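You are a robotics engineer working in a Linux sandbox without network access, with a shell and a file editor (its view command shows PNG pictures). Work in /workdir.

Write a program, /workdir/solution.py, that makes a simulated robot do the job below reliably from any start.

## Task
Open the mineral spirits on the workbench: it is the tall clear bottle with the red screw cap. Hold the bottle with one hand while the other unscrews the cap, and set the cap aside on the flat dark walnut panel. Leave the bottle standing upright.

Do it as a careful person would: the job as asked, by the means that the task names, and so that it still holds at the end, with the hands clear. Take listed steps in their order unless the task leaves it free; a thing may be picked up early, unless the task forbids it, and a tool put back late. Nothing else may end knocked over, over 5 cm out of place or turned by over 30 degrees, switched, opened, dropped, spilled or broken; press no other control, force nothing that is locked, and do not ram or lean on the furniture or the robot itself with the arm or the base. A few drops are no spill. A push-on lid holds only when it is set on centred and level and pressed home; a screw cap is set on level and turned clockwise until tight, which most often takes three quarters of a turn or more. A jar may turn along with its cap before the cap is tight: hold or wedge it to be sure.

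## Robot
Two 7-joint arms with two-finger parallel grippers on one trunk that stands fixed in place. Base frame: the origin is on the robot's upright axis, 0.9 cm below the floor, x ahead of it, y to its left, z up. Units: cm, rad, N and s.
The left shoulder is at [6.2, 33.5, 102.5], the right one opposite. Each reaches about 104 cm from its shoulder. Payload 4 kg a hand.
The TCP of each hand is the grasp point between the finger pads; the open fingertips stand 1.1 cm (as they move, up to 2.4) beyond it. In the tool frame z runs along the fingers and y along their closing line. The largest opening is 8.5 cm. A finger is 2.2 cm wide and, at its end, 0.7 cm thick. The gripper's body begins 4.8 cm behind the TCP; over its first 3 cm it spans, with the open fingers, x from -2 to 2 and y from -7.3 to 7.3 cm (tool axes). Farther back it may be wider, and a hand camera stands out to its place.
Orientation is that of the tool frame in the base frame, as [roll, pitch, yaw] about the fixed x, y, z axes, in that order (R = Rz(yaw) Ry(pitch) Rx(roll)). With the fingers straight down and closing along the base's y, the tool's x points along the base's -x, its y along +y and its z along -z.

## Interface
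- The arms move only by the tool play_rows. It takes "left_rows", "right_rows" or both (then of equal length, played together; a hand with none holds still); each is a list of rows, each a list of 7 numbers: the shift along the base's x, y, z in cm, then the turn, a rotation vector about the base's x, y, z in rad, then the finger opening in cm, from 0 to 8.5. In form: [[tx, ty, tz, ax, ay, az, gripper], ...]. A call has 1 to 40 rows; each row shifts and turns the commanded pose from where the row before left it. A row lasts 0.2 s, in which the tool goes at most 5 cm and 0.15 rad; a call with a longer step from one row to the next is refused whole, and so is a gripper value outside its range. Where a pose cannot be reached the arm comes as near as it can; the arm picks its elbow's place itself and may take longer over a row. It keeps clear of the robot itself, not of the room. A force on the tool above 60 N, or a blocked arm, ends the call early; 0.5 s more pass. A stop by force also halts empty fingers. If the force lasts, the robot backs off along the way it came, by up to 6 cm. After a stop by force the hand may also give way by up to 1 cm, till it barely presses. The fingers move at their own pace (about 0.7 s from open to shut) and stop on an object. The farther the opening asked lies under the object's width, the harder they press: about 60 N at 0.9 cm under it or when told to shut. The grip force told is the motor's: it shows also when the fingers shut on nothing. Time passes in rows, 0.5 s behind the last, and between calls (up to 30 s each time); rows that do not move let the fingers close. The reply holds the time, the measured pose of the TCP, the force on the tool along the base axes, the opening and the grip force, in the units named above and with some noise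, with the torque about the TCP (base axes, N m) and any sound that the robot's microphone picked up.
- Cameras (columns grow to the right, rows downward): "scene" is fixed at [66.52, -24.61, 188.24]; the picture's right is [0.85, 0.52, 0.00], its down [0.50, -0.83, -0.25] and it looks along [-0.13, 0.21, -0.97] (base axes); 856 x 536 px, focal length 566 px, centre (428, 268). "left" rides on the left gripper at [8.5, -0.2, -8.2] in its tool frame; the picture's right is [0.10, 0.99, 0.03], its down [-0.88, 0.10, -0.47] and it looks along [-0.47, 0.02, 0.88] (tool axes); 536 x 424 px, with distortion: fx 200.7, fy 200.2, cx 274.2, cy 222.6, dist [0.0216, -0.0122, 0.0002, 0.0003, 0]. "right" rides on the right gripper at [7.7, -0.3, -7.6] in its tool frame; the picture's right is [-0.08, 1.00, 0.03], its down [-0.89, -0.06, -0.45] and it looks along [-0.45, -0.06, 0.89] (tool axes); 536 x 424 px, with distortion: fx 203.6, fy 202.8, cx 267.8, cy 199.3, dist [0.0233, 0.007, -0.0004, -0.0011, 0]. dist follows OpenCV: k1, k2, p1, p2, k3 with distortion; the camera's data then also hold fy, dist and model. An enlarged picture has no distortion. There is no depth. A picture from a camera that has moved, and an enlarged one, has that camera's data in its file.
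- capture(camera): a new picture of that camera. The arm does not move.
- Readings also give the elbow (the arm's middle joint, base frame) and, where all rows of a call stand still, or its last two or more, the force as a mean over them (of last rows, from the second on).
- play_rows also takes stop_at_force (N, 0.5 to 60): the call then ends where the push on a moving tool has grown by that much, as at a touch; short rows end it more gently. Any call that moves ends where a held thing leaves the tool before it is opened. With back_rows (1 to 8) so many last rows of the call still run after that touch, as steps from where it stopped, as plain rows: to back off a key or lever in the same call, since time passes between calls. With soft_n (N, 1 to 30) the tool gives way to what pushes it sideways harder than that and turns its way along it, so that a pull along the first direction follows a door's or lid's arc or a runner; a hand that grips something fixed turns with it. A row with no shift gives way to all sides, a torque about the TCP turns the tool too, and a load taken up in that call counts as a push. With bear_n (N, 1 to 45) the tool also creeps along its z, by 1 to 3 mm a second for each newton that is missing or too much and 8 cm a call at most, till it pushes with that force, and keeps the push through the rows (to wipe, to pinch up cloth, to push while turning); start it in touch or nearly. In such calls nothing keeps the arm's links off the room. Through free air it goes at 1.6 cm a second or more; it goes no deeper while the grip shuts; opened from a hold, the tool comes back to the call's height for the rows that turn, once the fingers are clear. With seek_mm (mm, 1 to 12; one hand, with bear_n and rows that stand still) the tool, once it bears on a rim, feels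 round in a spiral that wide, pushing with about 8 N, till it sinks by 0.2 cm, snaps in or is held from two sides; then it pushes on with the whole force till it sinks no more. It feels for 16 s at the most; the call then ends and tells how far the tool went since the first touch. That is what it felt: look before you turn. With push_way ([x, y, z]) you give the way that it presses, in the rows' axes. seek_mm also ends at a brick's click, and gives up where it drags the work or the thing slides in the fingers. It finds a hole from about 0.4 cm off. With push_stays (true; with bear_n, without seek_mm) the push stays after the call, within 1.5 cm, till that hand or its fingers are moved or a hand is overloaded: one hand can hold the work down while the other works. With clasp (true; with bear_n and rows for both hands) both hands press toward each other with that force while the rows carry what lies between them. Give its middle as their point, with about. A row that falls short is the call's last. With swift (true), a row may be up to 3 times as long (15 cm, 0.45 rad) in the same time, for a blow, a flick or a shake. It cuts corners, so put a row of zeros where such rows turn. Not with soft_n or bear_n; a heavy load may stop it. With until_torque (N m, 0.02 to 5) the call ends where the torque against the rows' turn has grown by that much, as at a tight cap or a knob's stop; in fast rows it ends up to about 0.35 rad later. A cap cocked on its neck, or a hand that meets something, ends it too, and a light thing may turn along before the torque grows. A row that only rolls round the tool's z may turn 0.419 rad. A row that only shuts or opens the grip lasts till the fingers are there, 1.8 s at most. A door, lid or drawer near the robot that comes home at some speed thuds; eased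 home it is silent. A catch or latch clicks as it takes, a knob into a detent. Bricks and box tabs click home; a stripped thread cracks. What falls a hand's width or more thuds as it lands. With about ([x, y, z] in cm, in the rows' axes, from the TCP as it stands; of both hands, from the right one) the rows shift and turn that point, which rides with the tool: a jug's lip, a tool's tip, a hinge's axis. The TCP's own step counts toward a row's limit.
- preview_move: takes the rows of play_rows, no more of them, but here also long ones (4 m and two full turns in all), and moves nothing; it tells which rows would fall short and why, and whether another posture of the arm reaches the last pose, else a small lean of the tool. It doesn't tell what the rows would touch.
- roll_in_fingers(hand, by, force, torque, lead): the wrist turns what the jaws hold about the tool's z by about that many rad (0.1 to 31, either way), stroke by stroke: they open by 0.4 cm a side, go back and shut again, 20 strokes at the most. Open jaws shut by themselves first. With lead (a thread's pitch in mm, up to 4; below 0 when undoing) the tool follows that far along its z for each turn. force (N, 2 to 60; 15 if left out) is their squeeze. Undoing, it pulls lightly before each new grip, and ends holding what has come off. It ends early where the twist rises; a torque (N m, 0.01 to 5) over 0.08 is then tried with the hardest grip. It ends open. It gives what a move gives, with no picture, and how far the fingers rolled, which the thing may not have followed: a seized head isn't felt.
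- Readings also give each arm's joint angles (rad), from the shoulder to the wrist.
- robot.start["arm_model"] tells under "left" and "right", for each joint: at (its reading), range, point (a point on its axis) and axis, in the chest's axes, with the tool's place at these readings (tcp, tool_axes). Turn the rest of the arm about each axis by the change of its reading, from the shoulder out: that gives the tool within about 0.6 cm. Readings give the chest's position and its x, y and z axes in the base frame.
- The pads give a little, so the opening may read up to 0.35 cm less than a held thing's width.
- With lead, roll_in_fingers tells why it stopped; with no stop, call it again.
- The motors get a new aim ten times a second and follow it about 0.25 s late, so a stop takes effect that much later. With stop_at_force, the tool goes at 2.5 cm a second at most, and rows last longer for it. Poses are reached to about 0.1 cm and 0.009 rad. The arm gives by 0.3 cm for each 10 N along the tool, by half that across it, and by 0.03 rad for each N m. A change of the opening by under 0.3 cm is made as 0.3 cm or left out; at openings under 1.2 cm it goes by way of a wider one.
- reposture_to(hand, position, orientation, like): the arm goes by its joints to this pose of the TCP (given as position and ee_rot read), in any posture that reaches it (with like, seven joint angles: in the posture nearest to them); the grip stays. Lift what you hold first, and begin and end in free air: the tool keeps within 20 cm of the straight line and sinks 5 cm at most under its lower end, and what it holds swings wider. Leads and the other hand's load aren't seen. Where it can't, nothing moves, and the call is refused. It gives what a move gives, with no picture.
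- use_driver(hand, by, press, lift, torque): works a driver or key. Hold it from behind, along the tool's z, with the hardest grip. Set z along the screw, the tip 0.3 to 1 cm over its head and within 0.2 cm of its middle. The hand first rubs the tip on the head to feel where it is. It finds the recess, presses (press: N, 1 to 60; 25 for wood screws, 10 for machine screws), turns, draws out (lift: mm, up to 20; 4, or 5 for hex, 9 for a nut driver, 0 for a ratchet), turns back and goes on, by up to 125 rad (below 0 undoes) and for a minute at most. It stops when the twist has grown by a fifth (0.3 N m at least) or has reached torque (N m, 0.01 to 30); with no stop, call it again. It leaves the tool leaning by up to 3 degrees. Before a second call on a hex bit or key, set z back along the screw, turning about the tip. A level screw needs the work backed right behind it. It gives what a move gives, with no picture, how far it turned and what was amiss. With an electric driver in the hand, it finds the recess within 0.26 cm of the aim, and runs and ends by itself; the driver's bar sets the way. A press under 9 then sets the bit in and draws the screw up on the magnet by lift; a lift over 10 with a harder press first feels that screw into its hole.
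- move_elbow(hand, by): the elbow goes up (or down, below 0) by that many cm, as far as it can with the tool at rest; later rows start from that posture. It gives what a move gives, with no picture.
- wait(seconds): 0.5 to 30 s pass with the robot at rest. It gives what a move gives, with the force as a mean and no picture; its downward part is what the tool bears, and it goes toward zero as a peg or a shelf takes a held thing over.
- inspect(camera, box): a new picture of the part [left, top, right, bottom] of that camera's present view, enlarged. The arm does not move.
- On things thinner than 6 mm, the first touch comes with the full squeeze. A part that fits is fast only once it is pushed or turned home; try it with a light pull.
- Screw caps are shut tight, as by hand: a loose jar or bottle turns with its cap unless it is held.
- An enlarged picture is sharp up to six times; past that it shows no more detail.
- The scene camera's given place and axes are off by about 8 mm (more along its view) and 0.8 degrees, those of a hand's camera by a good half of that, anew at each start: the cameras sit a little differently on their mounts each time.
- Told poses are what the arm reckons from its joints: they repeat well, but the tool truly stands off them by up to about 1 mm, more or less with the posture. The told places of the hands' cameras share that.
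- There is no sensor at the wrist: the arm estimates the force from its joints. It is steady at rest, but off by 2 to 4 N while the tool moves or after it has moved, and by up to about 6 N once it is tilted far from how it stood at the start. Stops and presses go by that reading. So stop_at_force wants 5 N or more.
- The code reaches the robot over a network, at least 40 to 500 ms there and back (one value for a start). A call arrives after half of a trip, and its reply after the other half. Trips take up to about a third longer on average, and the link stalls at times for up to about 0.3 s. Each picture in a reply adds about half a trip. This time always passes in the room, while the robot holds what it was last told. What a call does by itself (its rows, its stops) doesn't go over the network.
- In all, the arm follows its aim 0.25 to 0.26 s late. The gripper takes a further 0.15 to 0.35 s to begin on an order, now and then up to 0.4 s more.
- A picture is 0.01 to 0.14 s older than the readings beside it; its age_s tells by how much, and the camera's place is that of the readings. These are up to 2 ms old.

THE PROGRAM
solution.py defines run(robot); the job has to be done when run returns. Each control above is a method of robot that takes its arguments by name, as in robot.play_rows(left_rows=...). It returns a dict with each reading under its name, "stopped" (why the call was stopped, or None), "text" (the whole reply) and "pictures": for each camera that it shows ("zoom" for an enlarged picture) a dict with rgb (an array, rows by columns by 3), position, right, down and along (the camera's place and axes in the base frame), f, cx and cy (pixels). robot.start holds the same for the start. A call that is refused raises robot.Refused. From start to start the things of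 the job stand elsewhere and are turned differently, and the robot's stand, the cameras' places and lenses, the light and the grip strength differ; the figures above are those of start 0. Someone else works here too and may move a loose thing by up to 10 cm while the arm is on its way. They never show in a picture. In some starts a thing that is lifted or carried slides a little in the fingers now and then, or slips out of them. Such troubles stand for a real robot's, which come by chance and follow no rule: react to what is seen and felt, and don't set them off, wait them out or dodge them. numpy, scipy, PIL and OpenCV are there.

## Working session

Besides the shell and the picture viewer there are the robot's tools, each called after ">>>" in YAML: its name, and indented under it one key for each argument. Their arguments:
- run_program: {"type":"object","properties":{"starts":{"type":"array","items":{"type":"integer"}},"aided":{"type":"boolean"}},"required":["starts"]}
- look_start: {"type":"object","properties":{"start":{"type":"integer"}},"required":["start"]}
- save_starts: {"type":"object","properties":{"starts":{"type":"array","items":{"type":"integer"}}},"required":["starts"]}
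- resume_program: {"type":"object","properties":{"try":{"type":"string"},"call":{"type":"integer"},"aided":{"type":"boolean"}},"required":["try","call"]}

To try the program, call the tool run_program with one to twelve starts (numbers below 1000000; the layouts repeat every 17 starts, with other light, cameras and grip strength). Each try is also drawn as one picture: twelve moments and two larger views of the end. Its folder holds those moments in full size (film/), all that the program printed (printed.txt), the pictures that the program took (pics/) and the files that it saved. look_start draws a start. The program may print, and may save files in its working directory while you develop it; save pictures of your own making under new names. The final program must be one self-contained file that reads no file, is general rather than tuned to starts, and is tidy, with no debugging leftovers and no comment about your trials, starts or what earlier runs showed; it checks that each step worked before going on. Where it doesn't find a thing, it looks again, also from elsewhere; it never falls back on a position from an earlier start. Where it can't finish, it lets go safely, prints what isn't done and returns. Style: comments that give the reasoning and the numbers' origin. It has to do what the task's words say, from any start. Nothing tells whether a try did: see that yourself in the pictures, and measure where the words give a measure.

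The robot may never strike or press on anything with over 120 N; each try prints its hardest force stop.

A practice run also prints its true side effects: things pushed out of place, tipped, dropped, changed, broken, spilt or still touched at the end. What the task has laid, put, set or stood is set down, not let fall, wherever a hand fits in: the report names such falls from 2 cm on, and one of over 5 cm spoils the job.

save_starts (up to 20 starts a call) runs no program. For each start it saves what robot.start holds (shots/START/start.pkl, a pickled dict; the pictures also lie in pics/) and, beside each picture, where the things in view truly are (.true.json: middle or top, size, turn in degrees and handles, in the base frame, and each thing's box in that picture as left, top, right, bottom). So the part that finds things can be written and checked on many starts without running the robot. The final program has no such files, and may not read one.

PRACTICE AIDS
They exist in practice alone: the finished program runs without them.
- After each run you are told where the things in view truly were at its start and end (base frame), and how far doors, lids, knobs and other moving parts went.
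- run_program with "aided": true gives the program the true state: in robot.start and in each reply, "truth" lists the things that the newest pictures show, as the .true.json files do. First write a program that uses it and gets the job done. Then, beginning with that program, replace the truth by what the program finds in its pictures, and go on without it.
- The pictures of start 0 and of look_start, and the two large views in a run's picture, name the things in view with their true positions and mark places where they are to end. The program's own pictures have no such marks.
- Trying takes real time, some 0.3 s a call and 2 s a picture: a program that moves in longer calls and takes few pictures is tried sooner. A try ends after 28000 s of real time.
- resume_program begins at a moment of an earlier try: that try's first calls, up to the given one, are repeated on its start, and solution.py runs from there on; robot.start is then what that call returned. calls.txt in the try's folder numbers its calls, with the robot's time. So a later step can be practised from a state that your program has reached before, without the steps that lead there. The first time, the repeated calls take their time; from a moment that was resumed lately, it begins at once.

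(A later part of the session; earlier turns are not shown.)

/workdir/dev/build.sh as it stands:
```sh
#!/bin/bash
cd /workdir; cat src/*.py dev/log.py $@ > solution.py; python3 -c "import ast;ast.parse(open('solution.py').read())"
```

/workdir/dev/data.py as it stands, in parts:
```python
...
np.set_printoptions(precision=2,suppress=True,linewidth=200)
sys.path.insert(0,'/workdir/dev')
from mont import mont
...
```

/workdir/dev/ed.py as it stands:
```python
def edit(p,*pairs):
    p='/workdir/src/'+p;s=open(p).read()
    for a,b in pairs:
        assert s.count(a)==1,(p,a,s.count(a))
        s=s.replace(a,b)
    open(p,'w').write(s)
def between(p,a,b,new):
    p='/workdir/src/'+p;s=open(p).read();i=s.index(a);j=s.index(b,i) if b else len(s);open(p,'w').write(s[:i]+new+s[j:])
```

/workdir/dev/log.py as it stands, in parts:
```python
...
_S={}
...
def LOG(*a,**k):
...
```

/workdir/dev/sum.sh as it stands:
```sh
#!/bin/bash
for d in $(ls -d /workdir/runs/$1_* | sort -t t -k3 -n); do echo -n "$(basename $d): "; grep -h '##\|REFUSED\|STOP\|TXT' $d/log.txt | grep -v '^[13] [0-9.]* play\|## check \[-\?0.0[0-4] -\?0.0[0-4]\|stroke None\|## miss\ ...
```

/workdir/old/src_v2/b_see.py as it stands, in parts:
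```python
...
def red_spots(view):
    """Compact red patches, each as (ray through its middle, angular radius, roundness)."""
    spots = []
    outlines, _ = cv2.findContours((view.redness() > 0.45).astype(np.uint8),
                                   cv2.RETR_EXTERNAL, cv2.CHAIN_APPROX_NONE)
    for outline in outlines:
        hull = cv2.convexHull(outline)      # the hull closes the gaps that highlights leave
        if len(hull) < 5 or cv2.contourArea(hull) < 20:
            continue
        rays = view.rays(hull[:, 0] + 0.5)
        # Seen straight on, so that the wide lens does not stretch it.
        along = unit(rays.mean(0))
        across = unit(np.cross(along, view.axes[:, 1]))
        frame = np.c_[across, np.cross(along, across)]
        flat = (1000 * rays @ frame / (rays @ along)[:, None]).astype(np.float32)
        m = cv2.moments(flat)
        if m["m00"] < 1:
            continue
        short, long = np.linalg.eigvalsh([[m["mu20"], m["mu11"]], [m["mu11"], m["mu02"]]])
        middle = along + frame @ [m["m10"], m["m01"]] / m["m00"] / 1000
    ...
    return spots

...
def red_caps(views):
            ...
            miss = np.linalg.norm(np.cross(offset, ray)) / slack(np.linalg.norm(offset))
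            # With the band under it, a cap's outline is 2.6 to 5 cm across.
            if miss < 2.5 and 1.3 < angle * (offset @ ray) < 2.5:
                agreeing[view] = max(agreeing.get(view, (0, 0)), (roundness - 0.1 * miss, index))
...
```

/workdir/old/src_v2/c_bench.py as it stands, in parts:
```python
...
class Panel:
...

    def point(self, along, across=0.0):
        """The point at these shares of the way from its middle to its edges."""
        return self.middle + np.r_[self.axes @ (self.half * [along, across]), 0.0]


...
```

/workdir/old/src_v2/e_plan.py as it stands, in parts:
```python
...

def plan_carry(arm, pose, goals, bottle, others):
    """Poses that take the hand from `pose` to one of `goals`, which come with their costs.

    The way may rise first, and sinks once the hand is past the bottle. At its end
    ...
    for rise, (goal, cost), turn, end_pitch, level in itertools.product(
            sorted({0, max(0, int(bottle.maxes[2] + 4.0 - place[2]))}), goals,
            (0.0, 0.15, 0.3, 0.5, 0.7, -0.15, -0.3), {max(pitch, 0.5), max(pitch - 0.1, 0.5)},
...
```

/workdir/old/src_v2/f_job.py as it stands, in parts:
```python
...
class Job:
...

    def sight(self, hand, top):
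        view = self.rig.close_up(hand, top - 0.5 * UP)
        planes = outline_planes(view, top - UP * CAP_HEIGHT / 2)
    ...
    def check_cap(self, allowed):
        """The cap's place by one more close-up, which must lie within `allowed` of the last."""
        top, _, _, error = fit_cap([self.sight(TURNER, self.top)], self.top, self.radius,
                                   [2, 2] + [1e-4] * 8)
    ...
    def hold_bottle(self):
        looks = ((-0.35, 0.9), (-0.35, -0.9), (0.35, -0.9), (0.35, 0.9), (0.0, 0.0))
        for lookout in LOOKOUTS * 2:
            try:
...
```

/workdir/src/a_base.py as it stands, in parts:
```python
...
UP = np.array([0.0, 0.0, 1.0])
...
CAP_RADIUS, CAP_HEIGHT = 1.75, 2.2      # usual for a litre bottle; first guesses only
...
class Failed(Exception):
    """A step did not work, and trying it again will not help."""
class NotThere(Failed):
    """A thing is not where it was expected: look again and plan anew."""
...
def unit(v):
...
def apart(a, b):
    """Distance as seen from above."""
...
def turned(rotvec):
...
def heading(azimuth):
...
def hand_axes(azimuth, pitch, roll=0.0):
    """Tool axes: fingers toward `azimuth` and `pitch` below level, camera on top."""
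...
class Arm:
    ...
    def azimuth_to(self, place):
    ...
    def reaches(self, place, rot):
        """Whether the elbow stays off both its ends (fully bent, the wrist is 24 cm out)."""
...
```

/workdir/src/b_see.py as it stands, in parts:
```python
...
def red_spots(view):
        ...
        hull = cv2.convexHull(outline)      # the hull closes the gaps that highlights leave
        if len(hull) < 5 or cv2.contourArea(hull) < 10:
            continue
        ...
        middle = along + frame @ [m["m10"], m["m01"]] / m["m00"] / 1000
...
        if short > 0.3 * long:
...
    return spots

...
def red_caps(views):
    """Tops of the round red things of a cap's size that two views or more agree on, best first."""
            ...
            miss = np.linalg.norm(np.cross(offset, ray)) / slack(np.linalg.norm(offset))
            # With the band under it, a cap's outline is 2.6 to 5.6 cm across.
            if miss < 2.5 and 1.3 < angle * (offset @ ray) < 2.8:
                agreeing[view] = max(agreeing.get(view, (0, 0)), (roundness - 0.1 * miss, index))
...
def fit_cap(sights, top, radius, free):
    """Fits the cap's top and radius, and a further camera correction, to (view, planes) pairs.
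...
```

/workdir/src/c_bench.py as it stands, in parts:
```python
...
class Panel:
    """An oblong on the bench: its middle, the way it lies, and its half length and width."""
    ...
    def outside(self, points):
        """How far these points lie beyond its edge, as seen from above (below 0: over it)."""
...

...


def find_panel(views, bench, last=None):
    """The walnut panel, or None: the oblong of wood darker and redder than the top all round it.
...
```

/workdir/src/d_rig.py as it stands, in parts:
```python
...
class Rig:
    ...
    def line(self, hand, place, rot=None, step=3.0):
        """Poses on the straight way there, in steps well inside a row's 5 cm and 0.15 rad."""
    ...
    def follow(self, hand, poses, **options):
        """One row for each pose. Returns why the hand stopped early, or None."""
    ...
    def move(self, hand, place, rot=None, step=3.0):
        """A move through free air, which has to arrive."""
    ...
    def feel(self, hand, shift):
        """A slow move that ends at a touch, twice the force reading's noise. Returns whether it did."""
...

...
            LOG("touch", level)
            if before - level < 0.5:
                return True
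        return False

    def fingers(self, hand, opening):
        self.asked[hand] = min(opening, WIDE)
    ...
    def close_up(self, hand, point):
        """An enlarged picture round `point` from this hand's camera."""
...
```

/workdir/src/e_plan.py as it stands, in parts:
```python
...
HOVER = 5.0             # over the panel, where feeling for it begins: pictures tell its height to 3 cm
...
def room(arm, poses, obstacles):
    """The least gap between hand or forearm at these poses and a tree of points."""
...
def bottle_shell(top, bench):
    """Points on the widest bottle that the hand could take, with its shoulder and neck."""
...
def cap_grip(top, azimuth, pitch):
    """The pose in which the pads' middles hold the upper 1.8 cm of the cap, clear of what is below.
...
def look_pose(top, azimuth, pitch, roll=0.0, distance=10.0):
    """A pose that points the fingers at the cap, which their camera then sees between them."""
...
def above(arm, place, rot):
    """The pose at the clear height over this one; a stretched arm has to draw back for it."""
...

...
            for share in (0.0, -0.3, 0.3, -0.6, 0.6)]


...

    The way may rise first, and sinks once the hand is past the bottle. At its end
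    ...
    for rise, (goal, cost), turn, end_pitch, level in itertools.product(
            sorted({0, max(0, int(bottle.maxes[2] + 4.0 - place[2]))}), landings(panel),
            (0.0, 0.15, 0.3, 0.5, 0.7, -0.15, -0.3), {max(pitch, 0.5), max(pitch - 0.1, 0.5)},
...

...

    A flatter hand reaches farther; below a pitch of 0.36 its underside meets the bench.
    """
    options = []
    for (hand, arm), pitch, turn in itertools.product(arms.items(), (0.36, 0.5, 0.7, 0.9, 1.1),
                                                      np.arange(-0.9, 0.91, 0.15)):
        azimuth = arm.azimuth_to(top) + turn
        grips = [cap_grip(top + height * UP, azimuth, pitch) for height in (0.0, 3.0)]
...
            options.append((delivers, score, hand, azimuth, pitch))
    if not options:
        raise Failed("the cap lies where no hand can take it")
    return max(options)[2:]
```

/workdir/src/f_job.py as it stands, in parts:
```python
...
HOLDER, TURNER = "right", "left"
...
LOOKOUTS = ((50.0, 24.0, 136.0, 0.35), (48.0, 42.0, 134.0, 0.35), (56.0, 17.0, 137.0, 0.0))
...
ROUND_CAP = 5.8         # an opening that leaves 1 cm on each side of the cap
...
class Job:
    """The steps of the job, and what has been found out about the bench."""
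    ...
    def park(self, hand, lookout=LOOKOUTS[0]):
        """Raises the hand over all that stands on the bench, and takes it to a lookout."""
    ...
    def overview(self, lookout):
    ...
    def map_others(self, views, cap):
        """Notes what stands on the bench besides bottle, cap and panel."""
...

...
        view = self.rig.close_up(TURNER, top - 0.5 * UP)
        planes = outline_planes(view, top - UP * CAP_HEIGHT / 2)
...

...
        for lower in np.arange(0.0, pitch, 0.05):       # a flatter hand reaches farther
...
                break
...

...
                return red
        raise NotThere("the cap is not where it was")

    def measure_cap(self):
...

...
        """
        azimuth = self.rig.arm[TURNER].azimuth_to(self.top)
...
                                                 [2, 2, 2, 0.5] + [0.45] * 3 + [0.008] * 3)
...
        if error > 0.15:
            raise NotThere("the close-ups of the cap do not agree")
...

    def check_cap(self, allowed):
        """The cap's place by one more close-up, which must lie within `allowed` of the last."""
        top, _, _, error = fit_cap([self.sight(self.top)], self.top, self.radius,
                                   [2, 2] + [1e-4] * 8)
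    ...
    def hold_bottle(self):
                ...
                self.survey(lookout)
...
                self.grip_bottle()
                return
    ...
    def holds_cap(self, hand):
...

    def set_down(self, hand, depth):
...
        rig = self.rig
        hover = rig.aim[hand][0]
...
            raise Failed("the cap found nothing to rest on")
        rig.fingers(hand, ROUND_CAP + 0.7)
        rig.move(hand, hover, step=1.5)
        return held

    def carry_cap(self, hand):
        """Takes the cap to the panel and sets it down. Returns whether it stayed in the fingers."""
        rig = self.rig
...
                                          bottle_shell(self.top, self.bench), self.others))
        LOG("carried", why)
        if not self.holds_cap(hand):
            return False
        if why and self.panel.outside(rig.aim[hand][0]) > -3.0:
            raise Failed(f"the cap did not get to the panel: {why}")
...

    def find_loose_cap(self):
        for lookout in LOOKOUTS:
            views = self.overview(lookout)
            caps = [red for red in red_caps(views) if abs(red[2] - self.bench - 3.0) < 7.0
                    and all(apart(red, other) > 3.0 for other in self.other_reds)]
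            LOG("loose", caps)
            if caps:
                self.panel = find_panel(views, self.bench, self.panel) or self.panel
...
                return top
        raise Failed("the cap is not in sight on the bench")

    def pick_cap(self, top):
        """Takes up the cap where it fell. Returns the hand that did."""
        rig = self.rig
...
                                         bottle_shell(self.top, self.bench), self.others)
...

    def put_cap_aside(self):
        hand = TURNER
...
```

View /workdir/pics/v.png

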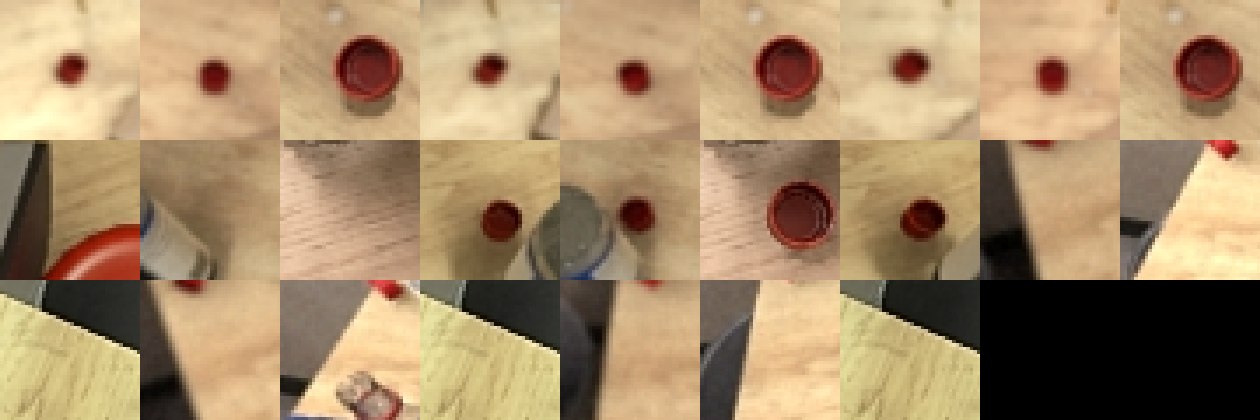

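```bash
cd /workdir && cat dev/t_cap.py | head -30; cat > /tmp/e1.py <<'EOF'
import sys;sys.path.insert(0,'/workdir/dev')
from ed import *
edit('b_see.py',('cv2.contourArea(hull) < 20','cv2.contourArea(hull) < 10'),
('''        if short > 0.3 * long:
            spots.append((unit(middle), np.sqrt(m["m00"] / np.pi) / 1000, np.sqrt(short / long)))
''','''        radius = np.sqrt(m["m00"] / np.pi) / 1000 + 1.3 / view.focal[0]     # blur eats a pixel or so
        if short > 0.3 * long:
            spots.append((unit(middle), radius, np.sqrt(short / long)))
'''),
("a cap's outline is 2.6 to 5 cm across","a cap's outline is 2.6 to 5.6 cm across"),
("(offset @ ray) < 2.5","(offset @ ray) < 2.8"))
between('e_plan.py','def plan_pick',None,'''def plan_pick(arms, top, panel, bottle, others):
    """The hand, its azimuth and its pitch to take up a loose cap that is to go to the panel.

    A flatter hand reaches farther; below a pitch of 0.36 its underside meets the bench.
    """
    options = []
    for (hand, arm), pitch, turn in itertools.product(arms.items(), (0.36, 0.5, 0.7, 0.9, 1.1),
                                                      np.arange(-0.9, 0.91, 0.15)):
        azimuth = arm.azimuth_to(top) + turn
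        grips = [cap_grip(top + height * UP, azimuth, pitch) for height in (0.0, 3.0)]
        poses = grips + [look_pose(top, azimuth, pitch)]
        if all(arm.reaches(*pose) for pose in grips) and room(arm, poses, bottle) > 0.0:
            ends = [(goal, hand_axes(arm.azimuth_to(goal), max(pitch, 0.5))) for goal, _ in landings(panel)]
            delivers = any(arm.reaches(*end) and room(arm, [end], bottle) > 1.0 for end in ends)
            # Beside the panel, a finger that comes down on it stops the hand too high.
            tips = top + np.c_[[-3.5, 3.5]] * heading(azimuth + np.pi / 2)
            astride = np.ptp(np.clip(panel.outside(np.vstack([tips, top])), -2.0, 2.0))
            score = (room(arm, poses, bottle) + 0.5 * room(arm, poses, others)
                     + pitch - 2.0 * abs(turn) - astride)
            options.append((delivers, score, hand, azimuth, pitch))
    if not options:
        raise Failed("the cap lies where no hand can take it")
    return max(options)[2:]
''')
edit('e_plan.py',('''def plan_carry(arm, pose, goals, bottle, others):
    """Poses that take the hand from `pose` to one of `goals`, which come with their costs.
''','''def landings(panel):
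    """Places for the hand over the panel's long axis, each with its cost: the middle is best."""
    return [(panel.point(share) + (1.0 + CAP_HEIGHT + HOVER) * UP, 5.0 * abs(share))
            for share in (0.0, -0.3, 0.3, -0.6, 0.6)]


def plan_carry(arm, pose, panel, bottle, others):
    """Poses that take the hand from `pose` to a place over the panel.
'''),("place[2]))}), goals,","place[2]))}), landings(panel),"))
edit('c_bench.py',('''    def point(self, along, across=0.0):
        """The point at these shares of the way from its middle to its edges."""
        return self.middle + np.r_[self.axes @ (self.half * [along, across]), 0.0]
''','''    def point(self, share):
        """The point at this share of the way from its middle to one end."""
        return self.middle + np.r_[self.axes[:, 0], 0.0] * self.half[0] * share
'''))
between('f_job.py','    def measure_cap','    def check_cap','''    def look(self, hand, top, azimuth, pitch, roll=0.0, distance=10.0):
        for lower in np.arange(0.0, pitch, 0.05):       # a flatter hand reaches farther
            pose = look_pose(top, azimuth, pitch - lower, roll, distance)
            if self.rig.arm[hand].reaches(*pose):
                break
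        self.rig.move(hand, *pose)

    def approach(self, hand, top, azimuth, pitch):
        """Comes near the cap, yet clear of it if it was moved meanwhile, and finds its top anew."""
        self.look(hand, top, azimuth, pitch, distance=16.0)
        for red in red_caps(self.rig.views()):
            if np.linalg.norm(red - top) < 3.5:
                return red
        raise NotThere("the cap is not where it was")

    def measure_cap(self):
        """Top and radius of the cap to about a millimetre, from close-ups by the turning hand.

        Rolling the hand shows how its camera really sits on the bracket, so that is fitted too.
        """
        azimuth = self.rig.arm[TURNER].azimuth_to(self.top)
        top, sights = self.approach(TURNER, self.top, azimuth, 0.6), []
        for turn, roll in ((-0.35, 0.9), (-0.35, -0.9), (0.35, -0.9), (0.35, 0.9), (0.0, 0.0)):
            self.look(TURNER, top, azimuth + turn, 0.6, roll)
            sights.append(self.sight(top))
        self.top, radius, mount, error = fit_cap(sights, top, CAP_RADIUS,
                                                 [2, 2, 2, 0.5] + [0.45] * 3 + [0.008] * 3)
        LOG("fit", self.top, self.top - top, radius, error)
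        if error > 0.15:
            raise NotThere("the close-ups of the cap do not agree")
        self.radius, self.rig.mount[TURNER] = radius, self.rig.mount[TURNER] + mount

''')
edit('f_job.py',('''    def sight(self, hand, top):
        view = self.rig.close_up(hand, top''','''    def sight(self, top):
        view = self.rig.close_up(TURNER, top'''),("self.sight(TURNER, self.top)","self.sight(self.top)"),
("        looks = ((-0.35, 0.9), (-0.35, -0.9), (0.35, -0.9), (0.35, 0.9), (0.0, 0.0))\n",""),
('''                azimuth = self.rig.arm[TURNER].azimuth_to(self.top)
                self.top, self.radius = self.measure_cap(TURNER, self.top, azimuth, 0.6, looks)
''','''                self.measure_cap()
'''))
between('f_job.py','    def set_down','    def put_cap_aside','''    def set_down(self, hand, depth):
        """Lowers the cap till it rests, and lets it go. Returns whether it was held till then."""
        rig = self.rig
        hover = rig.aim[hand][0]
        rests, held = rig.touch_down(hand, depth), self.holds_cap(hand)
        if held and not rests:
            raise Failed("the cap found nothing to rest on")
        rig.fingers(hand, ROUND_CAP + 0.7)
        rig.move(hand, hover, step=1.5)
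        return held

    def carry_cap(self, hand):
        """Takes the cap to the panel and sets it down. Returns whether it stayed in the fingers."""
        rig = self.rig
        why = rig.follow(hand, plan_carry(rig.arm[hand], rig.aim[hand], self.panel,
                                          bottle_shell(self.top, self.bench), self.others))
        LOG("carried", why)
        if not self.holds_cap(hand):
            return False
        if why and self.panel.outside(rig.aim[hand][0]) > -3.0:
            raise Failed(f"the cap did not get to the panel: {why}")
        return self.set_down(hand, 2 * HOVER)

    def find_loose_cap(self):
        for lookout in LOOKOUTS:
            views = self.overview(lookout)
            caps = [red for red in red_caps(views) if abs(red[2] - self.bench - 3.0) < 7.0
                    and all(apart(red, other) > 3.0 for other in self.other_reds)]
            LOG("loose", caps)
            if caps:
                self.panel = find_panel(views, self.bench, self.panel) or self.panel
                top = min(caps, key=lambda cap: self.panel.outside(cap) > 0)    # one on it goes first
                self.map_others(views, top)
                return top
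        raise Failed("the cap is not in sight on the bench")

    def pick_cap(self, top):
        """Takes up the cap where it fell. Returns the hand that did."""
        rig = self.rig
        hand, azimuth, pitch = plan_pick(rig.arm, top, self.panel,
                                         bottle_shell(self.top, self.bench), self.others)
        LOG("pick", hand, azimuth, pitch)
        self.park(HOLDER if hand == TURNER else TURNER, LOOKOUTS[1])
        rig.asked[hand] = ROUND_CAP
        rig.move(hand, *above(rig.arm[hand], *look_pose(top, azimuth, pitch, distance=16.0)))
        place, rot = cap_grip(self.approach(hand, top, azimuth, pitch), azimuth, pitch)
        LOG("near", place)
        rig.move(hand, place + 3.0 * UP, rot)
        # The bench itself tells the height; the fingers then lengthen as they close.
        rig.touch_down(hand, 6.0)
        rig.move(hand, rig.aim[hand][0] + 0.7 * UP)
        for under in (0.4, 1.1, 1.8):       # a cap on its side can be narrower
            rig.fingers(hand, self.width - under)
            if self.holds_cap(hand):
                break
        rig.follow(hand, rig.line(hand, place + (HOVER + 2.0) * UP, step=1.0))
        return hand

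''')
edit('d_rig.py',('''    def fingers(self''','''    def touch_down(self, hand, depth):
        """Sinks till a touch. The force reading can jump in free air, so only one that repeats counts."""
        lowest, level = self.aim[hand][0] - depth * UP, np.inf
        while self.feel(hand, lowest - self.aim[hand][0]):
            before, level = level, self.aim[hand][0][2]
            LOG("touch", level)
            if before - level < 0.5:
                return True
        return False

    def fingers(self'''))
EOF
python3 /tmp/e1.py && dev/build.sh && python3 dev/t_cap.py | tail -40 | cut -c1-170
```

```text
from data import *;globals().update(src());import time
for d in SURV:
    F=pics(d);T=tr(d);V=[View(pic(f)) for f in F[:3]];lid=T['lid'];top=np.r_[lid['centre'][:2],lid['foot_top_z'][1]]
    t=time.time();caps=red_caps(V);c=caps[0]
    Z=[View(pic(f)) for f in F if 'zoom' in f];S=[(v,outline_planes(v,c)) for v in Z]
    p,r,m,e=fit_cap(S,c+UP*1.2,1.75,[2,2,2,.5,.45,.45,.45,.008,.008,.008])
    print(d[-2:],len(caps),c-top,'fit',p-top,round(2*r,2),lid['size'][0],m[:3],m[3:]*100,round(e,3),round(time.time()-t,2))
t0 2 [ 0.19  0.02 -0.2 ] fit [-0.03  0.03  0.01] 2.93 3.2 [-0.14  0.1   0.01] [-0.09 -0.08 -0.01] 0.032 0.18
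t1 1 [-0.63  0.42 -0.1 ] fit [ 0.03  0.05 -0.1 ] 3.54 3.7 [ 0.14 -0.25 -0.01] [ 0.16  0.12 -0.02] 0.02 0.11
t2 1 [-0.36  0.23 -0.68] fit [-0.18 -0.13 -0.03] 3.28 3.7 [ 0.14 -0.35  0.03] [0.25 0.11 0.  ] 0.023 0.17
t3 1 [-0.46 -0.32 -0.28] fit [-0.03 -0.01 -0.04] 3.18 3.6 [-0.18 -0.28  0.01] [ 0.21 -0.12 -0.  ] 0.033 0.12
t4 1 [-0.28 -0.19 -0.34] fit [0.05 0.04 0.02] 3.17 3.3 [-0.25 -0.52  0.  ] [ 0.31 -0.18 -0.02] 0.019 0.11
t5 1 [-0.64  0.    0.32] fit [ 0.18 -0.03 -0.07] 3.35 3.5 [-0.28 -0.54 -0.01] [ 0.33 -0.2  -0.05] 0.044 0.12
t6 1 [-0.09 -0.16 -0.91] fit [-0.02  0.05  0.01] 3.02 3.2 [0.37 0.02 0.03] [ 0.    0.24 -0.02] 0.022 0.13
t7 1 [-0.08 -0.22 -0.61] fit [ 0.05 -0.09 -0.01] 3.0 3.3 [-0.06  0.13  0.  ] [-0.08 -0.04 -0.02] 0.028 0.11
t8 1 [-0.37 -0.47 -0.09] fit [-0.01 -0.19  0.11] 3.09 3.3 [0.02 0.31 0.  ] [-0.23  0.02 -0.03] 0.029 0.12
t9 1 [-0.38  0.05 -0.1 ] fit [ 0.01  0.02 -0.06] 2.93 3.2 [-0.3   0.07  0.02] [-0.06 -0.2  -0.02] 0.031 0.12
10 1 [ 0.16 -0.3  -0.07] fit [0.04 0.01 0.02] 3.01 3.2 [0.05 0.2  0.  ] [-0.1   0.04 -0.03] 0.019 0.13
11 1 [-0.69  0.34  0.14] fit [-0.04 -0.   -0.21] 3.31 3.6 [0.05 0.12 0.01] [-0.05  0.06 -0.  ] 0.019 0.12
12 1 [-0.37  0.39  0.83] fit [ 0.11 -0.02 -0.04] 3.24 3.5 [-0.32  0.41 -0.01] [-0.26 -0.21 -0.03] 0.029 0.12
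13 1 [-0.52  0.17  0.29] fit [-0.03  0.08  0.01] 3.1 3.3 [-0.18 -0.3   0.02] [ 0.18 -0.09 -0.03] 0.025 0.12
14 1 [0.11 0.66 0.4 ] fit [-0.03 -0.03  0.07] 2.82 3.2 [ 0.28 -0.05  0.01] [ 0.02  0.17 -0.02] 0.052 0.12
15 2 [ 0.02  0.13 -0.6 ] fit [-0.12  0.05  0.04] 3.05 3.4 [ 0.   0.4 -0. ] [-0.28  0.   -0.  ] 0.02 0.12
16 1 [-0.26  0.21  0.29] fit [-0.08  0.06 -0.04] 3.39 3.6 [ 0.05 -0.18  0.01] [ 0.1   0.05 -0.02] 0.014 0.12
```

```bash
cd /workdir && cat > dev/p_drop.py <<'EOF'

_carry=Job.carry_cap
def _drop(self,hand):
    if _S.get('dropped'): return _carry(self,hand)
    _S['dropped']=1;rig=self.rig;rng=np.random.default_rng(int(self.top[0]*100))
    shell=bottle_shell(self.top, self.bench)
    while 1:
        p=np.array([rng.uniform(66,100),rng.uniform(-35,25),self.bench+1])
        if apart(p,self.top)<10 or self.others.query(p)[0]<6 or self.panel.outside(p)<0: continue
        try: way=plan_carry(rig.arm[hand], rig.aim[hand], Panel(p,0,.1), shell, self.others)
        except Failed: continue
        if room(rig.arm[hand],way[3:],self.others)>2.5: break
    rig.follow(hand,way);side=rng.random()<.6
    if side: rig.move(hand,rig.aim[hand][0]+UP*1.5,rig.aim[hand][1]@turned(UP*1.3))
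    rig.fingers(hand,5.5);rig.move(hand,*way[-1]);print('dropped at',p.round(),side)
    return False
Job.carry_cap=_drop
EOF
dev/build.sh dev/p_drop.py; cat > dev/rec.sh <<'EOF'
#!/bin/bash
cd /workdir; dev/sum.sh $1 90 | sed -E 's/: .*plan [^;]*;/: /; s/panel [^;]*;//g; s/[0-9]+ reposture_to right REFUSED[^;]*;//g' | grep -v '^$\|^Done\|^Stopped' | cut -c1-700; for d in runs/$1_*; do echo -n "${d#*start}: "; grep -o "^[0-9]* .*lid\[[^]]*\] y[-0-9]* t[0-9]*" $d/log.txt | sed -E 's/^([0-9]+) .*lid/\1/; s/ y[-0-9]*//' | awk -F'[' '$1>108' | uniq -c -f1 | awk '$1>1{$1="";print}' | tail -4 | tr '\n' ';'; echo; done
EOF
chmod +x dev/rec.sh
```

```text
(no output)
```

>>> run_program:
  starts: [0,4,6,7,8,9,10,12,13,14]
  aided: true

```text
start 0: the program ran to its end; ended at 186 s after 124 calls; force stops 0; side effects: none; picture: runs/042_start0/film.png
truly, at the start (base frame, cm): mineral spirits middle [64.7, 6.3, 94.5], turned -117.0 degrees; walnut back panel middle [75.7, -23.6, 84.1], turned -14.0 degrees; lid middle [64.7, 6.3, 105.3], turned -33.0 degrees; vice screw bar middle [50.5, 25.6, 87.5], turned to 0.0 degrees (shut 0.0, open 200.0); vice jaw middle [57.4, 26.2, 89.8], slid to 0.0 (shut 0.0, open 7.5)
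truly, at the end (base frame, cm): mineral spirits middle [64.7, 6.4, 94.5], turned -116.0 degrees; walnut back panel middle [75.7, -23.6, 84.1], turned -14.0 degrees
truly, parts that move: vice screw bar turns from 0 (shut) to 200 (open) degrees: 0 at the start, 0 to 0 on the way, 0 at the end; vice jaw slides from 0 (shut) to 75 (open) mm: 0 at the start, 0 to 0 on the way, 0 at the end; water spray bottle trigger turns from 0 (shut) to 20 (open) degrees: -0 at the start, -0 to -0 on the way, -0 at the end; left workbench drawer slides from 0 (shut) to 360 (open) mm: 0 at the start, 0 to 0 on the way, 0 at the end
dropped at [86. -6. 84.] True
The cap is not set down on the panel yet: taking it up again.
Stopped, as the cap lies where no hand can take it. Not done: set the cap on the panel

start 4: the program ran to its end; ended at 221 s after 144 calls; force stops 0; side effects: none; picture: runs/042_start4/film.png
truly, at the start (base frame, cm): mineral spirits middle [61.8, 3.4, 94.6], turned -100.0 degrees; walnut back panel middle [73.3, -15.0, 84.1], turned -61.0 degrees; lid middle [61.8, 3.4, 105.4], turned -100.0 degrees; vice screw bar middle [49.7, 30.3, 87.6], turned to -0.0 degrees (shut 0.0, open 200.0); vice jaw middle [56.8, 30.7, 89.8], slid to -0.0 (shut 0.0, open 7.5)
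truly, at the end (base frame, cm): mineral spirits middle [61.9, 3.4, 94.6], turned -103.0 degrees; walnut back panel middle [73.3, -15.0, 84.1], turned -61.0 degrees
truly, parts that move: vice screw bar turns from 0 (shut) to 200 (open) degrees: -0 at the start, -0 to -0 on the way, -0 at the end; vice jaw slides from 0 (shut) to 75 (open) mm: -0 at the start, -0 to -0 on the way, -0 at the end; water spray bottle trigger turns from 0 (shut) to 20 (open) degrees: -0 at the start, -0 to -0 on the way, -0 at the end
dropped at [ 83. -29.  85.] False
The cap is not set down on the panel yet: taking it up again.
Done: the bottle is open and its cap lies on the walnut panel.

start 6: the program ran to its end; ended at 233 s after 146 calls; force stops 0; side effects: none; picture: runs/042_start6/film.png
truly, at the start (base frame, cm): mineral spirits middle [65.7, -9.0, 93.6], turned 160.0 degrees; walnut back panel middle [71.1, -30.2, 83.1], turned 126.0 degrees; lid middle [65.7, -9.0, 104.4], turned -152.0 degrees; vice screw bar middle [54.6, 21.6, 86.6], turned to 0.0 degrees (shut 0.0, open 200.0); vice jaw middle [61.5, 20.9, 88.8], slid to 0.0 (shut 0.0, open 7.5)
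truly, at the end (base frame, cm): mineral spirits middle [65.7, -8.8, 93.6], turned 161.0 degrees; walnut back panel middle [71.1, -30.2, 83.1], turned 126.0 degrees
truly, parts that move: vice screw bar turns from 0 (shut) to 200 (open) degrees: 0 at the start, 0 to 0 on the way, 0 at the end; vice jaw slides from 0 (shut) to 75 (open) mm: 0 at the start, 0 to 0 on the way, 0 at the end; water spray bottle trigger turns from 0 (shut) to 20 (open) degrees: -0 at the start, -0 to -0 on the way, -0 at the end
dropped at [80.  0. 82.] False
The cap is not set down on the panel yet: taking it up again.
Done: the bottle is open and its cap lies on the walnut panel.

start 7: the program ran to its end; ended at 238 s after 150 calls; force stops 0; side effects: white spirit/cap was dropped, not set down; picture: runs/042_start7/film.png
truly, at the start (base frame, cm): mineral spirits middle [88.6, 0.0, 97.4], turned -5.0 degrees; walnut back panel middle [77.2, -30.5, 86.6], turned 34.0 degrees; vice screw bar middle [57.0, 23.7, 90.1], turned to -0.0 degrees (shut 0.0, open 200.0); vice jaw middle [64.3, 23.5, 92.4], slid to -0.0 (shut 0.0, open 7.7)
truly, at the end (base frame, cm): mineral spirits middle [88.7, 0.0, 97.4], turned -2.0 degrees; walnut back panel middle [77.2, -30.5, 86.6], turned 34.0 degrees
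truly, parts that move: vice screw bar turns from 0 (shut) to 200 (open) degrees: -0 at the start, -0 to -0 on the way, -0 at the end; vice jaw slides from 0 (shut) to 77 (open) mm: -0 at the start, -0 to -0 on the way, -0 at the end; water spray bottle trigger turns from 0 (shut) to 20 (open) degrees: -0 at the start, -0 to -0 on the way, -0 at the end; left workbench drawer slides from 0 (shut) to 371 (open) mm: 0 at the start, 0 to 0 on the way, 0 at the end; right workbench drawer slides from 0 (shut) to 371 (open) mm: 0 at the start, 0 to 0 on the way, 0 at the end
dropped at [78.  5. 87.] True
The cap is not set down on the panel yet: taking it up again.
Done: the bottle is open and its cap lies on the walnut panel.

start 8: the program ran to its end; ended at 296 s after 147 calls; force stops 0; side effects: none; picture: runs/042_start8/film.png
truly, at the start (base frame, cm): mineral spirits middle [76.0, 7.2, 95.3], turned -170.0 degrees; walnut back panel middle [76.6, -11.9, 84.7], turned 69.0 degrees; vice screw bar middle [55.6, 26.6, 88.2], turned to -0.0 degrees (shut 0.0, open 200.0); vice jaw middle [62.7, 26.8, 90.4], slid to -0.0 (shut 0.0, open 7.6); lid middle [76.0, 7.2, 106.2], turned -102.0 degrees
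truly, at the end (base frame, cm): mineral spirits middle [76.1, 7.2, 95.3], turned -173.0 degrees; walnut back panel middle [76.6, -11.9, 84.7], turned 69.0 degrees
truly, parts that move: vice screw bar turns from 0 (shut) to 200 (open) degrees: -0 at the start, -0 to -0 on the way, -0 at the end; vice jaw slides from 0 (shut) to 76 (open) mm: -0 at the start, -0 to -0 on the way, -0 at the end; water spray bottle trigger turns from 0 (shut) to 20 (open) degrees: -0 at the start, -0 to -0 on the way, -0 at the end; left workbench drawer slides from 0 (shut) to 365 (open) mm: 0 at the start, 0 to 0 on the way, 0 at the end; right workbench drawer slides from 0 (shut) to 365 (open) mm: 0 at the start, 0 to 0 on the way, 0 at the end
dropped at [ 73. -19.  86.] True
The cap is not set down on the panel yet: taking it up again.
Done: the bottle is open and its cap lies on the walnut panel.

start 9: the program ran to its end; ended at 209 s after 139 calls; force stops 0; side effects: white spirit broken; picture: runs/042_start9/film.png
truly, at the start (base frame, cm): mineral spirits middle [64.1, 6.0, 92.8], turned -62.0 degrees; walnut back panel middle [71.3, -17.9, 82.4], turned 79.0 degrees; lid middle [64.1, 6.0, 103.4], turned -8.0 degrees; vice screw bar middle [55.6, 21.7, 85.9], turned to 0.0 degrees (shut 0.0, open 200.0); vice jaw middle [62.5, 20.9, 88.1], slid to 0.0 (shut 0.0, open 7.4)
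truly, at the end (base frame, cm): mineral spirits middle [64.3, 6.1, 92.8], turned -63.0 degrees; walnut back panel middle [71.3, -17.9, 82.4], turned 79.0 degrees
truly, parts that move: vice screw bar turns from 0 (shut) to 200 (open) degrees: 0 at the start, 0 to 0 on the way, 0 at the end; vice jaw slides from 0 (shut) to 74 (open) mm: 0 at the start, 0 to 0 on the way, 0 at the end; water spray bottle trigger turns from 0 (shut) to 20 (open) degrees: -0 at the start, -0 to -0 on the way, -0 at the end; left workbench drawer slides from 0 (shut) to 357 (open) mm: 0 at the start, 0 to 0 on the way, 0 at the end
dropped at [86.  1. 84.] False
Stopped, as the cap is not in sight on the bench. Not done: set the cap on the panel

start 10: the program ran to its end; ended at 242 s after 144 calls; force stops 0; side effects: none; picture: runs/042_start10/film.png
truly, at the start (base frame, cm): mineral spirits middle [84.3, 10.6, 93.3], turned -170.0 degrees; walnut back panel middle [71.8, -19.2, 82.8], turned 17.0 degrees; vice screw bar middle [51.1, 27.8, 86.2], turned to 0.0 degrees (shut 0.0, open 200.0); vice jaw middle [58.0, 28.6, 88.5], slid to 0.0 (shut 0.0, open 7.5)
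truly, at the end (base frame, cm): mineral spirits middle [84.4, 10.7, 93.3], turned -172.0 degrees; walnut back panel middle [71.8, -19.2, 82.8], turned 17.0 degrees
truly, parts that move: vice screw bar turns from 0 (shut) to 200 (open) degrees: 0 at the start, 0 to 0 on the way, 0 at the end; vice jaw slides from 0 (shut) to 75 (open) mm: 0 at the start, 0 to 0 on the way, 0 at the end; water spray bottle trigger turns from 0 (shut) to 20 (open) degrees: -0 at the start, -0 to -0 on the way, -0 at the end; left workbench drawer slides from 0 (shut) to 361 (open) mm: 0 at the start, 0 to 0 on the way, 0 at the end
dropped at [73. 12. 84.] False
The cap is not set down on the panel yet: taking it up again.
Done: the bottle is open and its cap lies on the walnut panel.

start 12: the program ran to its end; ended at 216 s after 143 calls; force stops 0; side effects: white spirit/cap was dropped, not set down; picture: runs/042_start12/film.png
truly, at the start (base frame, cm): mineral spirits middle [69.0, -2.3, 103.0], turned 98.0 degrees; walnut back panel middle [76.3, -25.1, 91.5], turned -45.0 degrees; lid middle [69.0, -2.3, 114.7], turned 98.0 degrees; vice screw bar middle [51.0, 28.9, 95.3], turned to -0.0 degrees (shut 0.0, open 200.0); vice jaw middle [58.7, 29.2, 97.7], slid to -0.0 (shut 0.0, open 8.2)
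truly, at the end (base frame, cm): mineral spirits middle [69.0, -2.3, 103.0], turned 97.0 degrees; walnut back panel middle [76.4, -25.2, 91.5], turned -45.0 degrees; vice jaw middle [58.7, 29.2, 97.7], slid to -0.0 (shut 0.0, open 8.2); vice screw bar middle [51.0, 28.9, 95.3], turned to -0.0 degrees (shut 0.0, open 200.0)
truly, parts that move: vice screw bar turns from 0 (shut) to 200 (open) degrees: -0 at the start, -0 to -0 on the way, -0 at the end; vice jaw slides from 0 (shut) to 82 (open) mm: -0 at the start, -0 to -0 on the way, -0 at the end; water spray bottle trigger turns from 0 (shut) to 20 (open) degrees: -0 at the start, -0 to -0 on the way, -0 at the end; left workbench drawer slides from 0 (shut) to 394 (open) mm: 0 at the start, 0 to 0 on the way, 0 at the end
dropped at [ 67. -20.  93.] True
The cap is not set down on the panel yet: taking it up again.
Done: the bottle is open and its cap lies on the walnut panel.

start 13: the program ran to its end; ended at 178 s after 125 calls; force stops 0; side effects: none; picture: runs/042_start13/film.png
truly, at the start (base frame, cm): mineral spirits middle [64.8, -0.9, 96.3], turned -177.0 degrees; walnut back panel middle [74.6, -21.7, 85.6], turned 103.0 degrees; vice screw bar middle [46.3, 20.7, 89.1], turned to 0.0 degrees (shut 0.0, open 200.0); vice jaw middle [53.4, 21.0, 91.4], slid to 0.0 (shut 0.0, open 7.6); lid middle [64.8, -0.9, 107.2], turned -177.0 degrees
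truly, at the end (base frame, cm): mineral spirits middle [64.7, -0.8, 96.3], turned -174.0 degrees; walnut back panel middle [74.6, -21.7, 85.6], turned 103.0 degrees; vice jaw middle [53.4, 21.0, 91.4], slid to 0.0 (shut 0.0, open 7.6)
truly, parts that move: vice screw bar turns from 0 (shut) to 200 (open) degrees: 0 at the start, 0 to 0 on the way, 0 at the end; vice jaw slides from 0 (shut) to 76 (open) mm: 0 at the start, 0 to 0 on the way, 0 at the end; water spray bottle trigger turns from 0 (shut) to 20 (open) degrees: -0 at the start, -0 to -0 on the way, -0 at the end
dropped at [84.  1. 87.] False
The cap is not set down on the panel yet: taking it up again.
Stopped, as the right hand did not get there: out of reach. Not done: set the cap on the panel

start 14: the program ran to its end; ended at 284 s after 161 calls; force stops 0; side effects: none; picture: runs/042_start14/film.png
truly, at the start (base frame, cm): mineral spirits middle [71.7, 5.0, 92.7], turned -101.0 degrees; walnut back panel middle [76.9, -16.8, 82.3], turned 89.0 degrees; vice screw bar middle [50.9, 28.7, 85.7], turned to 0.0 degrees (shut 0.0, open 200.0); vice jaw middle [57.8, 29.5, 87.9], slid to 0.0 (shut 0.0, open 7.4); lid middle [71.7, 5.0, 103.3], turned -101.0 degrees
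truly, at the end (base frame, cm): mineral spirits middle [71.6, 5.0, 92.7], turned -103.0 degrees; walnut back panel middle [76.9, -16.8, 82.3], turned 89.0 degrees
truly, parts that move: vice screw bar turns from 0 (shut) to 200 (open) degrees: 0 at the start, 0 to 0 on the way, 0 at the end; vice jaw slides from 0 (shut) to 74 (open) mm: 0 at the start, 0 to 0 on the way, 0 at the end; water spray bottle trigger turns from 0 (shut) to 20 (open) degrees: -0 at the start, -0 to -0 on the way, -0 at the end; left workbench drawer slides from 0 (shut) to 358 (open) mm: 0 at the start, 0 to 0 on the way, 0 at the end
dropped at [89. 16. 84.] False
The cap is not set down on the panel yet: taking it up again.
The cap is not set down on the panel yet: taking it up again.
Stopped, as there is no free way to the panel. Not done: set the cap on the panel
```

```bash
cd /workdir && dev/rec.sh 042; cat dev/sq.py; python3 dev/sq.py 042 | cut -c1-250
```

```text
042_start0: loose [[106.55 9.31 85.96]];edge 23.53;The cap is not set down on the panel yet: taking it up again.
042_start4: loose [[84.83 -30.28 85.71]];edge 11.58;pick right 0.03 1.10;near [84.48 -30.44 86.14];touch 85.38;touch 85.38;touch 87.79;touch 87.80;loose [[73.87 -16.04 86.91]];edge -6.37;The cap is not set down on the panel yet: taking it up again.
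042_start6: loose [[78.51 0.51 83.72]];edge 15.30;pick left -0.42 0.90;near [78.18 0.93 84.64];touch 84.39;touch 84.39;touch 86.87;touch 86.87;loose [[69.29 -33.51 84.57]];edge -6.65;The cap is not set down on the panel yet: taking it up again.
042_start7: loose [[83.44 3.43 87.10]];edge 14.48;pick left -0.36 0.70;near [83.26 3.46 87.80];touch 87.79;touch 87.79;touch 90.27;touch 90.27;loose [[76.73 -29.32 89.42]];edge -7.42;The cap is not set down on the panel yet: taking it up again.
042_start8: loose [[74.72 -32.46 86.73]];edge 12.17;pick right 0.01 1.10;near [74.47 -32.57 86.93];touch 86.05;touch 86.05;touch 88.41;touch 88.41;loose [[76.30 -12.37 87.97]];edge -6.80;The cap is not set down on the panel yet: taking it up again.
042_start9: loose [];loose [];loose [];dropped at [86.  1. 84.] False
042_start10: 114 178.1 play left TXT heard: thud;loose [[73.60 12.73 84.00]];edge 14.75;pick right 0.44 0.90;near [73.55 12.27 84.02];touch 83.97;touch 83.97;touch 86.44;touch 86.44;loose [[70.94 -19.06 85.78]];edge -7.17;The cap is not set down on the panel yet: taking it up again.
042_start12: loose [[68.12 -17.44 93.48]];edge 1.73;pick right 0.25 1.10;near [68.07 -17.56 93.67];touch 92.79;touch 92.79;touch 95.44;touch 95.44;loose [[75.15 -24.18 95.06]];edge -7.27;The cap is not set down on the panel yet: taking it up again.
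042_start13: loose [[79.90 -3.19 87.68]];edge 9.90;pick right 1.28 0.90;123 171.0 play right TXT right hand out of reach, approached as far as the arm can: row 8 ;The cap is not set down on the panel yet: taking it up again.
042_start14: loose [[96.57 18.96 85.82]];edge 27.44;pick left -0.15 0.70;near [96.17 19.08 85.96];136 221.3 play left TXT heard: thud;carried stopped in row 6 (left hand): the held thing left the tool; the commanded pose is ;loose [[98.08 18.79 86.62]];edge 27.27;pick left -0.15 0.70;near [97.98 19.04 86.45];touch 84.07;touch 84.09;The cap is not set down on the panel yet: taking it up again.
0:  109[64.7 6.4 109.4] t0;
10:  109[84.5 10.8 108.2] t0; 114[73.6 12.9 82.9] t0; 135[70.9 -18.7 84.7] t0;
12:  109[68.9 -2.4 118.9] t0; 114[68.4 -17.9 91.7] t180; 134[75.2 -24.4 93.6] t180;
13:  109[64.6 -0.8 111.4] t0; 114[80.2 -3.3 85.8] t0;
14:  117[97.4 18.8 82.4] t180; 136[99.3 18.9 83.0] t90; 155[99.5 18.8 83.0] t90; 157[99.4 18.5 83.0] t90;
4:  109[61.7 3.2 109.5] t0; 114[84.8 -30.0 84.2] t0; 135[73.8 -15.2 86.0] t0;
6:  109[65.7 -8.8 108.7] t0; 116[78.5 0.8 83.3] t0; 139[69.3 -32.4 85.0] t0;
7:  109[88.7 0.1 112.7] t0; 120[83.3 3.5 86.7] t180; 143[76.9 -29.4 88.5] t180;
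8:  110[76.3 7.3 110.3] t0; 117[75.2 -32.4 84.8] t180; 138[76.7 -12.3 86.6] t180; 140[76.6 -12.2 86.6] t180;
9:  111[64.4 6.2 107.6] t0; 120[86.0 19.7 82.6] t0;
import re,glob,sys
for d in sorted(sum([glob.glob(f'/workdir/runs/{a}_*') for a in sys.argv[1:]],[])):
    L=open(d+'/log.txt').read().split('\n');out=[];rel=None;t0=None;held=False
    for l in L:
        m=re.search(r'min\[.*?\] y(-?\d+).*lid\[.*?\] y(-?\d+)',l)
        if m and rel is None: rel=(int(m[2])-int(m[1]))%360
        o=re.search(r'\|r .*? o([\d.]+/\d+)',l);t=re.match(r'\d+ ([\d.]+) play',l)
        if l.startswith('## held'): held=True;out.append('||')
        if l.startswith('## let go'): break
        if o and ' right n1 ' in l and not held and not o[1].endswith('/0'): out.append(o[1]+f'({float(t[1])-t0:.1f})')
        elif o and held and ' left n1 ' not in l and (not out or out[-1]!=o[1]): out.append(o[1])
        if t: t0=float(t[1])
    print(d[-8:],'rel',rel,' '.join(out[:16]))
2_start0 rel 84 6.92/1(3.2) 6.73/4(2.8) 6.44/12(2.9) || 6.44/12 6.44/13 6.44/12 6.44/11 6.44/12 8.51/0
_start10 rel 46 6.91/1(3.2) 6.59/8(3.3) || 6.59/8 6.59/7 6.59/8 6.59/7 6.59/6 6.56/6 6.59/8 6.56/7 6.56/6 6.59/7 6.56/6 8.53/0
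_start12 rel 0 7.57/1(2.9) 7.29/4(2.7) 7.14/6(2.8) || 7.14/5 7.14/6 7.10/6 7.14/6 7.10/6 7.14/6 7.10/6 7.14/6 7.14/5 7.10/6 7.14/7 7.10/6
_start13 rel 0 6.96/2(2.7) 6.68/10(2.7) || 6.68/10 6.68/11 6.68/10 6.68/9 6.68/10 6.68/9 6.64/9 6.68/9 6.64/9 6.64/8 6.64/9 6.64/8 6.64/9
_start14 rel 0 6.55/8(3.2) || 6.55/8 6.59/8 6.55/8 6.55/7 6.55/8 6.55/7 6.55/8 6.55/7 6.55/8 6.55/7 6.55/8 6.55/7 8.53/0
2_start4 rel 0 6.97/2(2.8) 6.65/8(2.8) || 6.65/8 6.65/7 6.65/8 6.67/8 6.72/7 6.72/6 6.72/5 6.72/6 6.72/5 6.72/6 6.72/7 6.72/6 6.72/5
2_start6 rel 48 7.00/2(2.9) 6.33/22(3.1) 6.43/8(3.6) || 6.43/8 8.53/0
2_start7 rel 35 7.24/1(3.0) 6.95/2(0.6) 6.68/1(3.6) 6.68/2(0.8) 6.44/9(4.3) 6.44/8(0.8) || 6.44/9 6.44/8 6.44/9 6.44/8 6.44/7 8.52/0
2_start8 rel 68 6.96/1(3.8) 6.73/4(3.7) 6.55/8(3.6) || 6.55/8 6.53/6 6.53/7 6.53/6 6.53/7 6.47/6 6.53/6 6.47/6 6.53/6 6.53/7 6.53/6 6.53/7
2_start9 rel 54 6.96/1(2.9) 6.64/1(3.4) 6.64/2(0.8) 6.36/1(3.5) 6.36/4(0.8) 5.84/49(3.7) || 6.04/13 6.04/12 6.04/13 6.00/12 6.00/13 6.00/12 6.00/13 6.00/12 6.00/13
```

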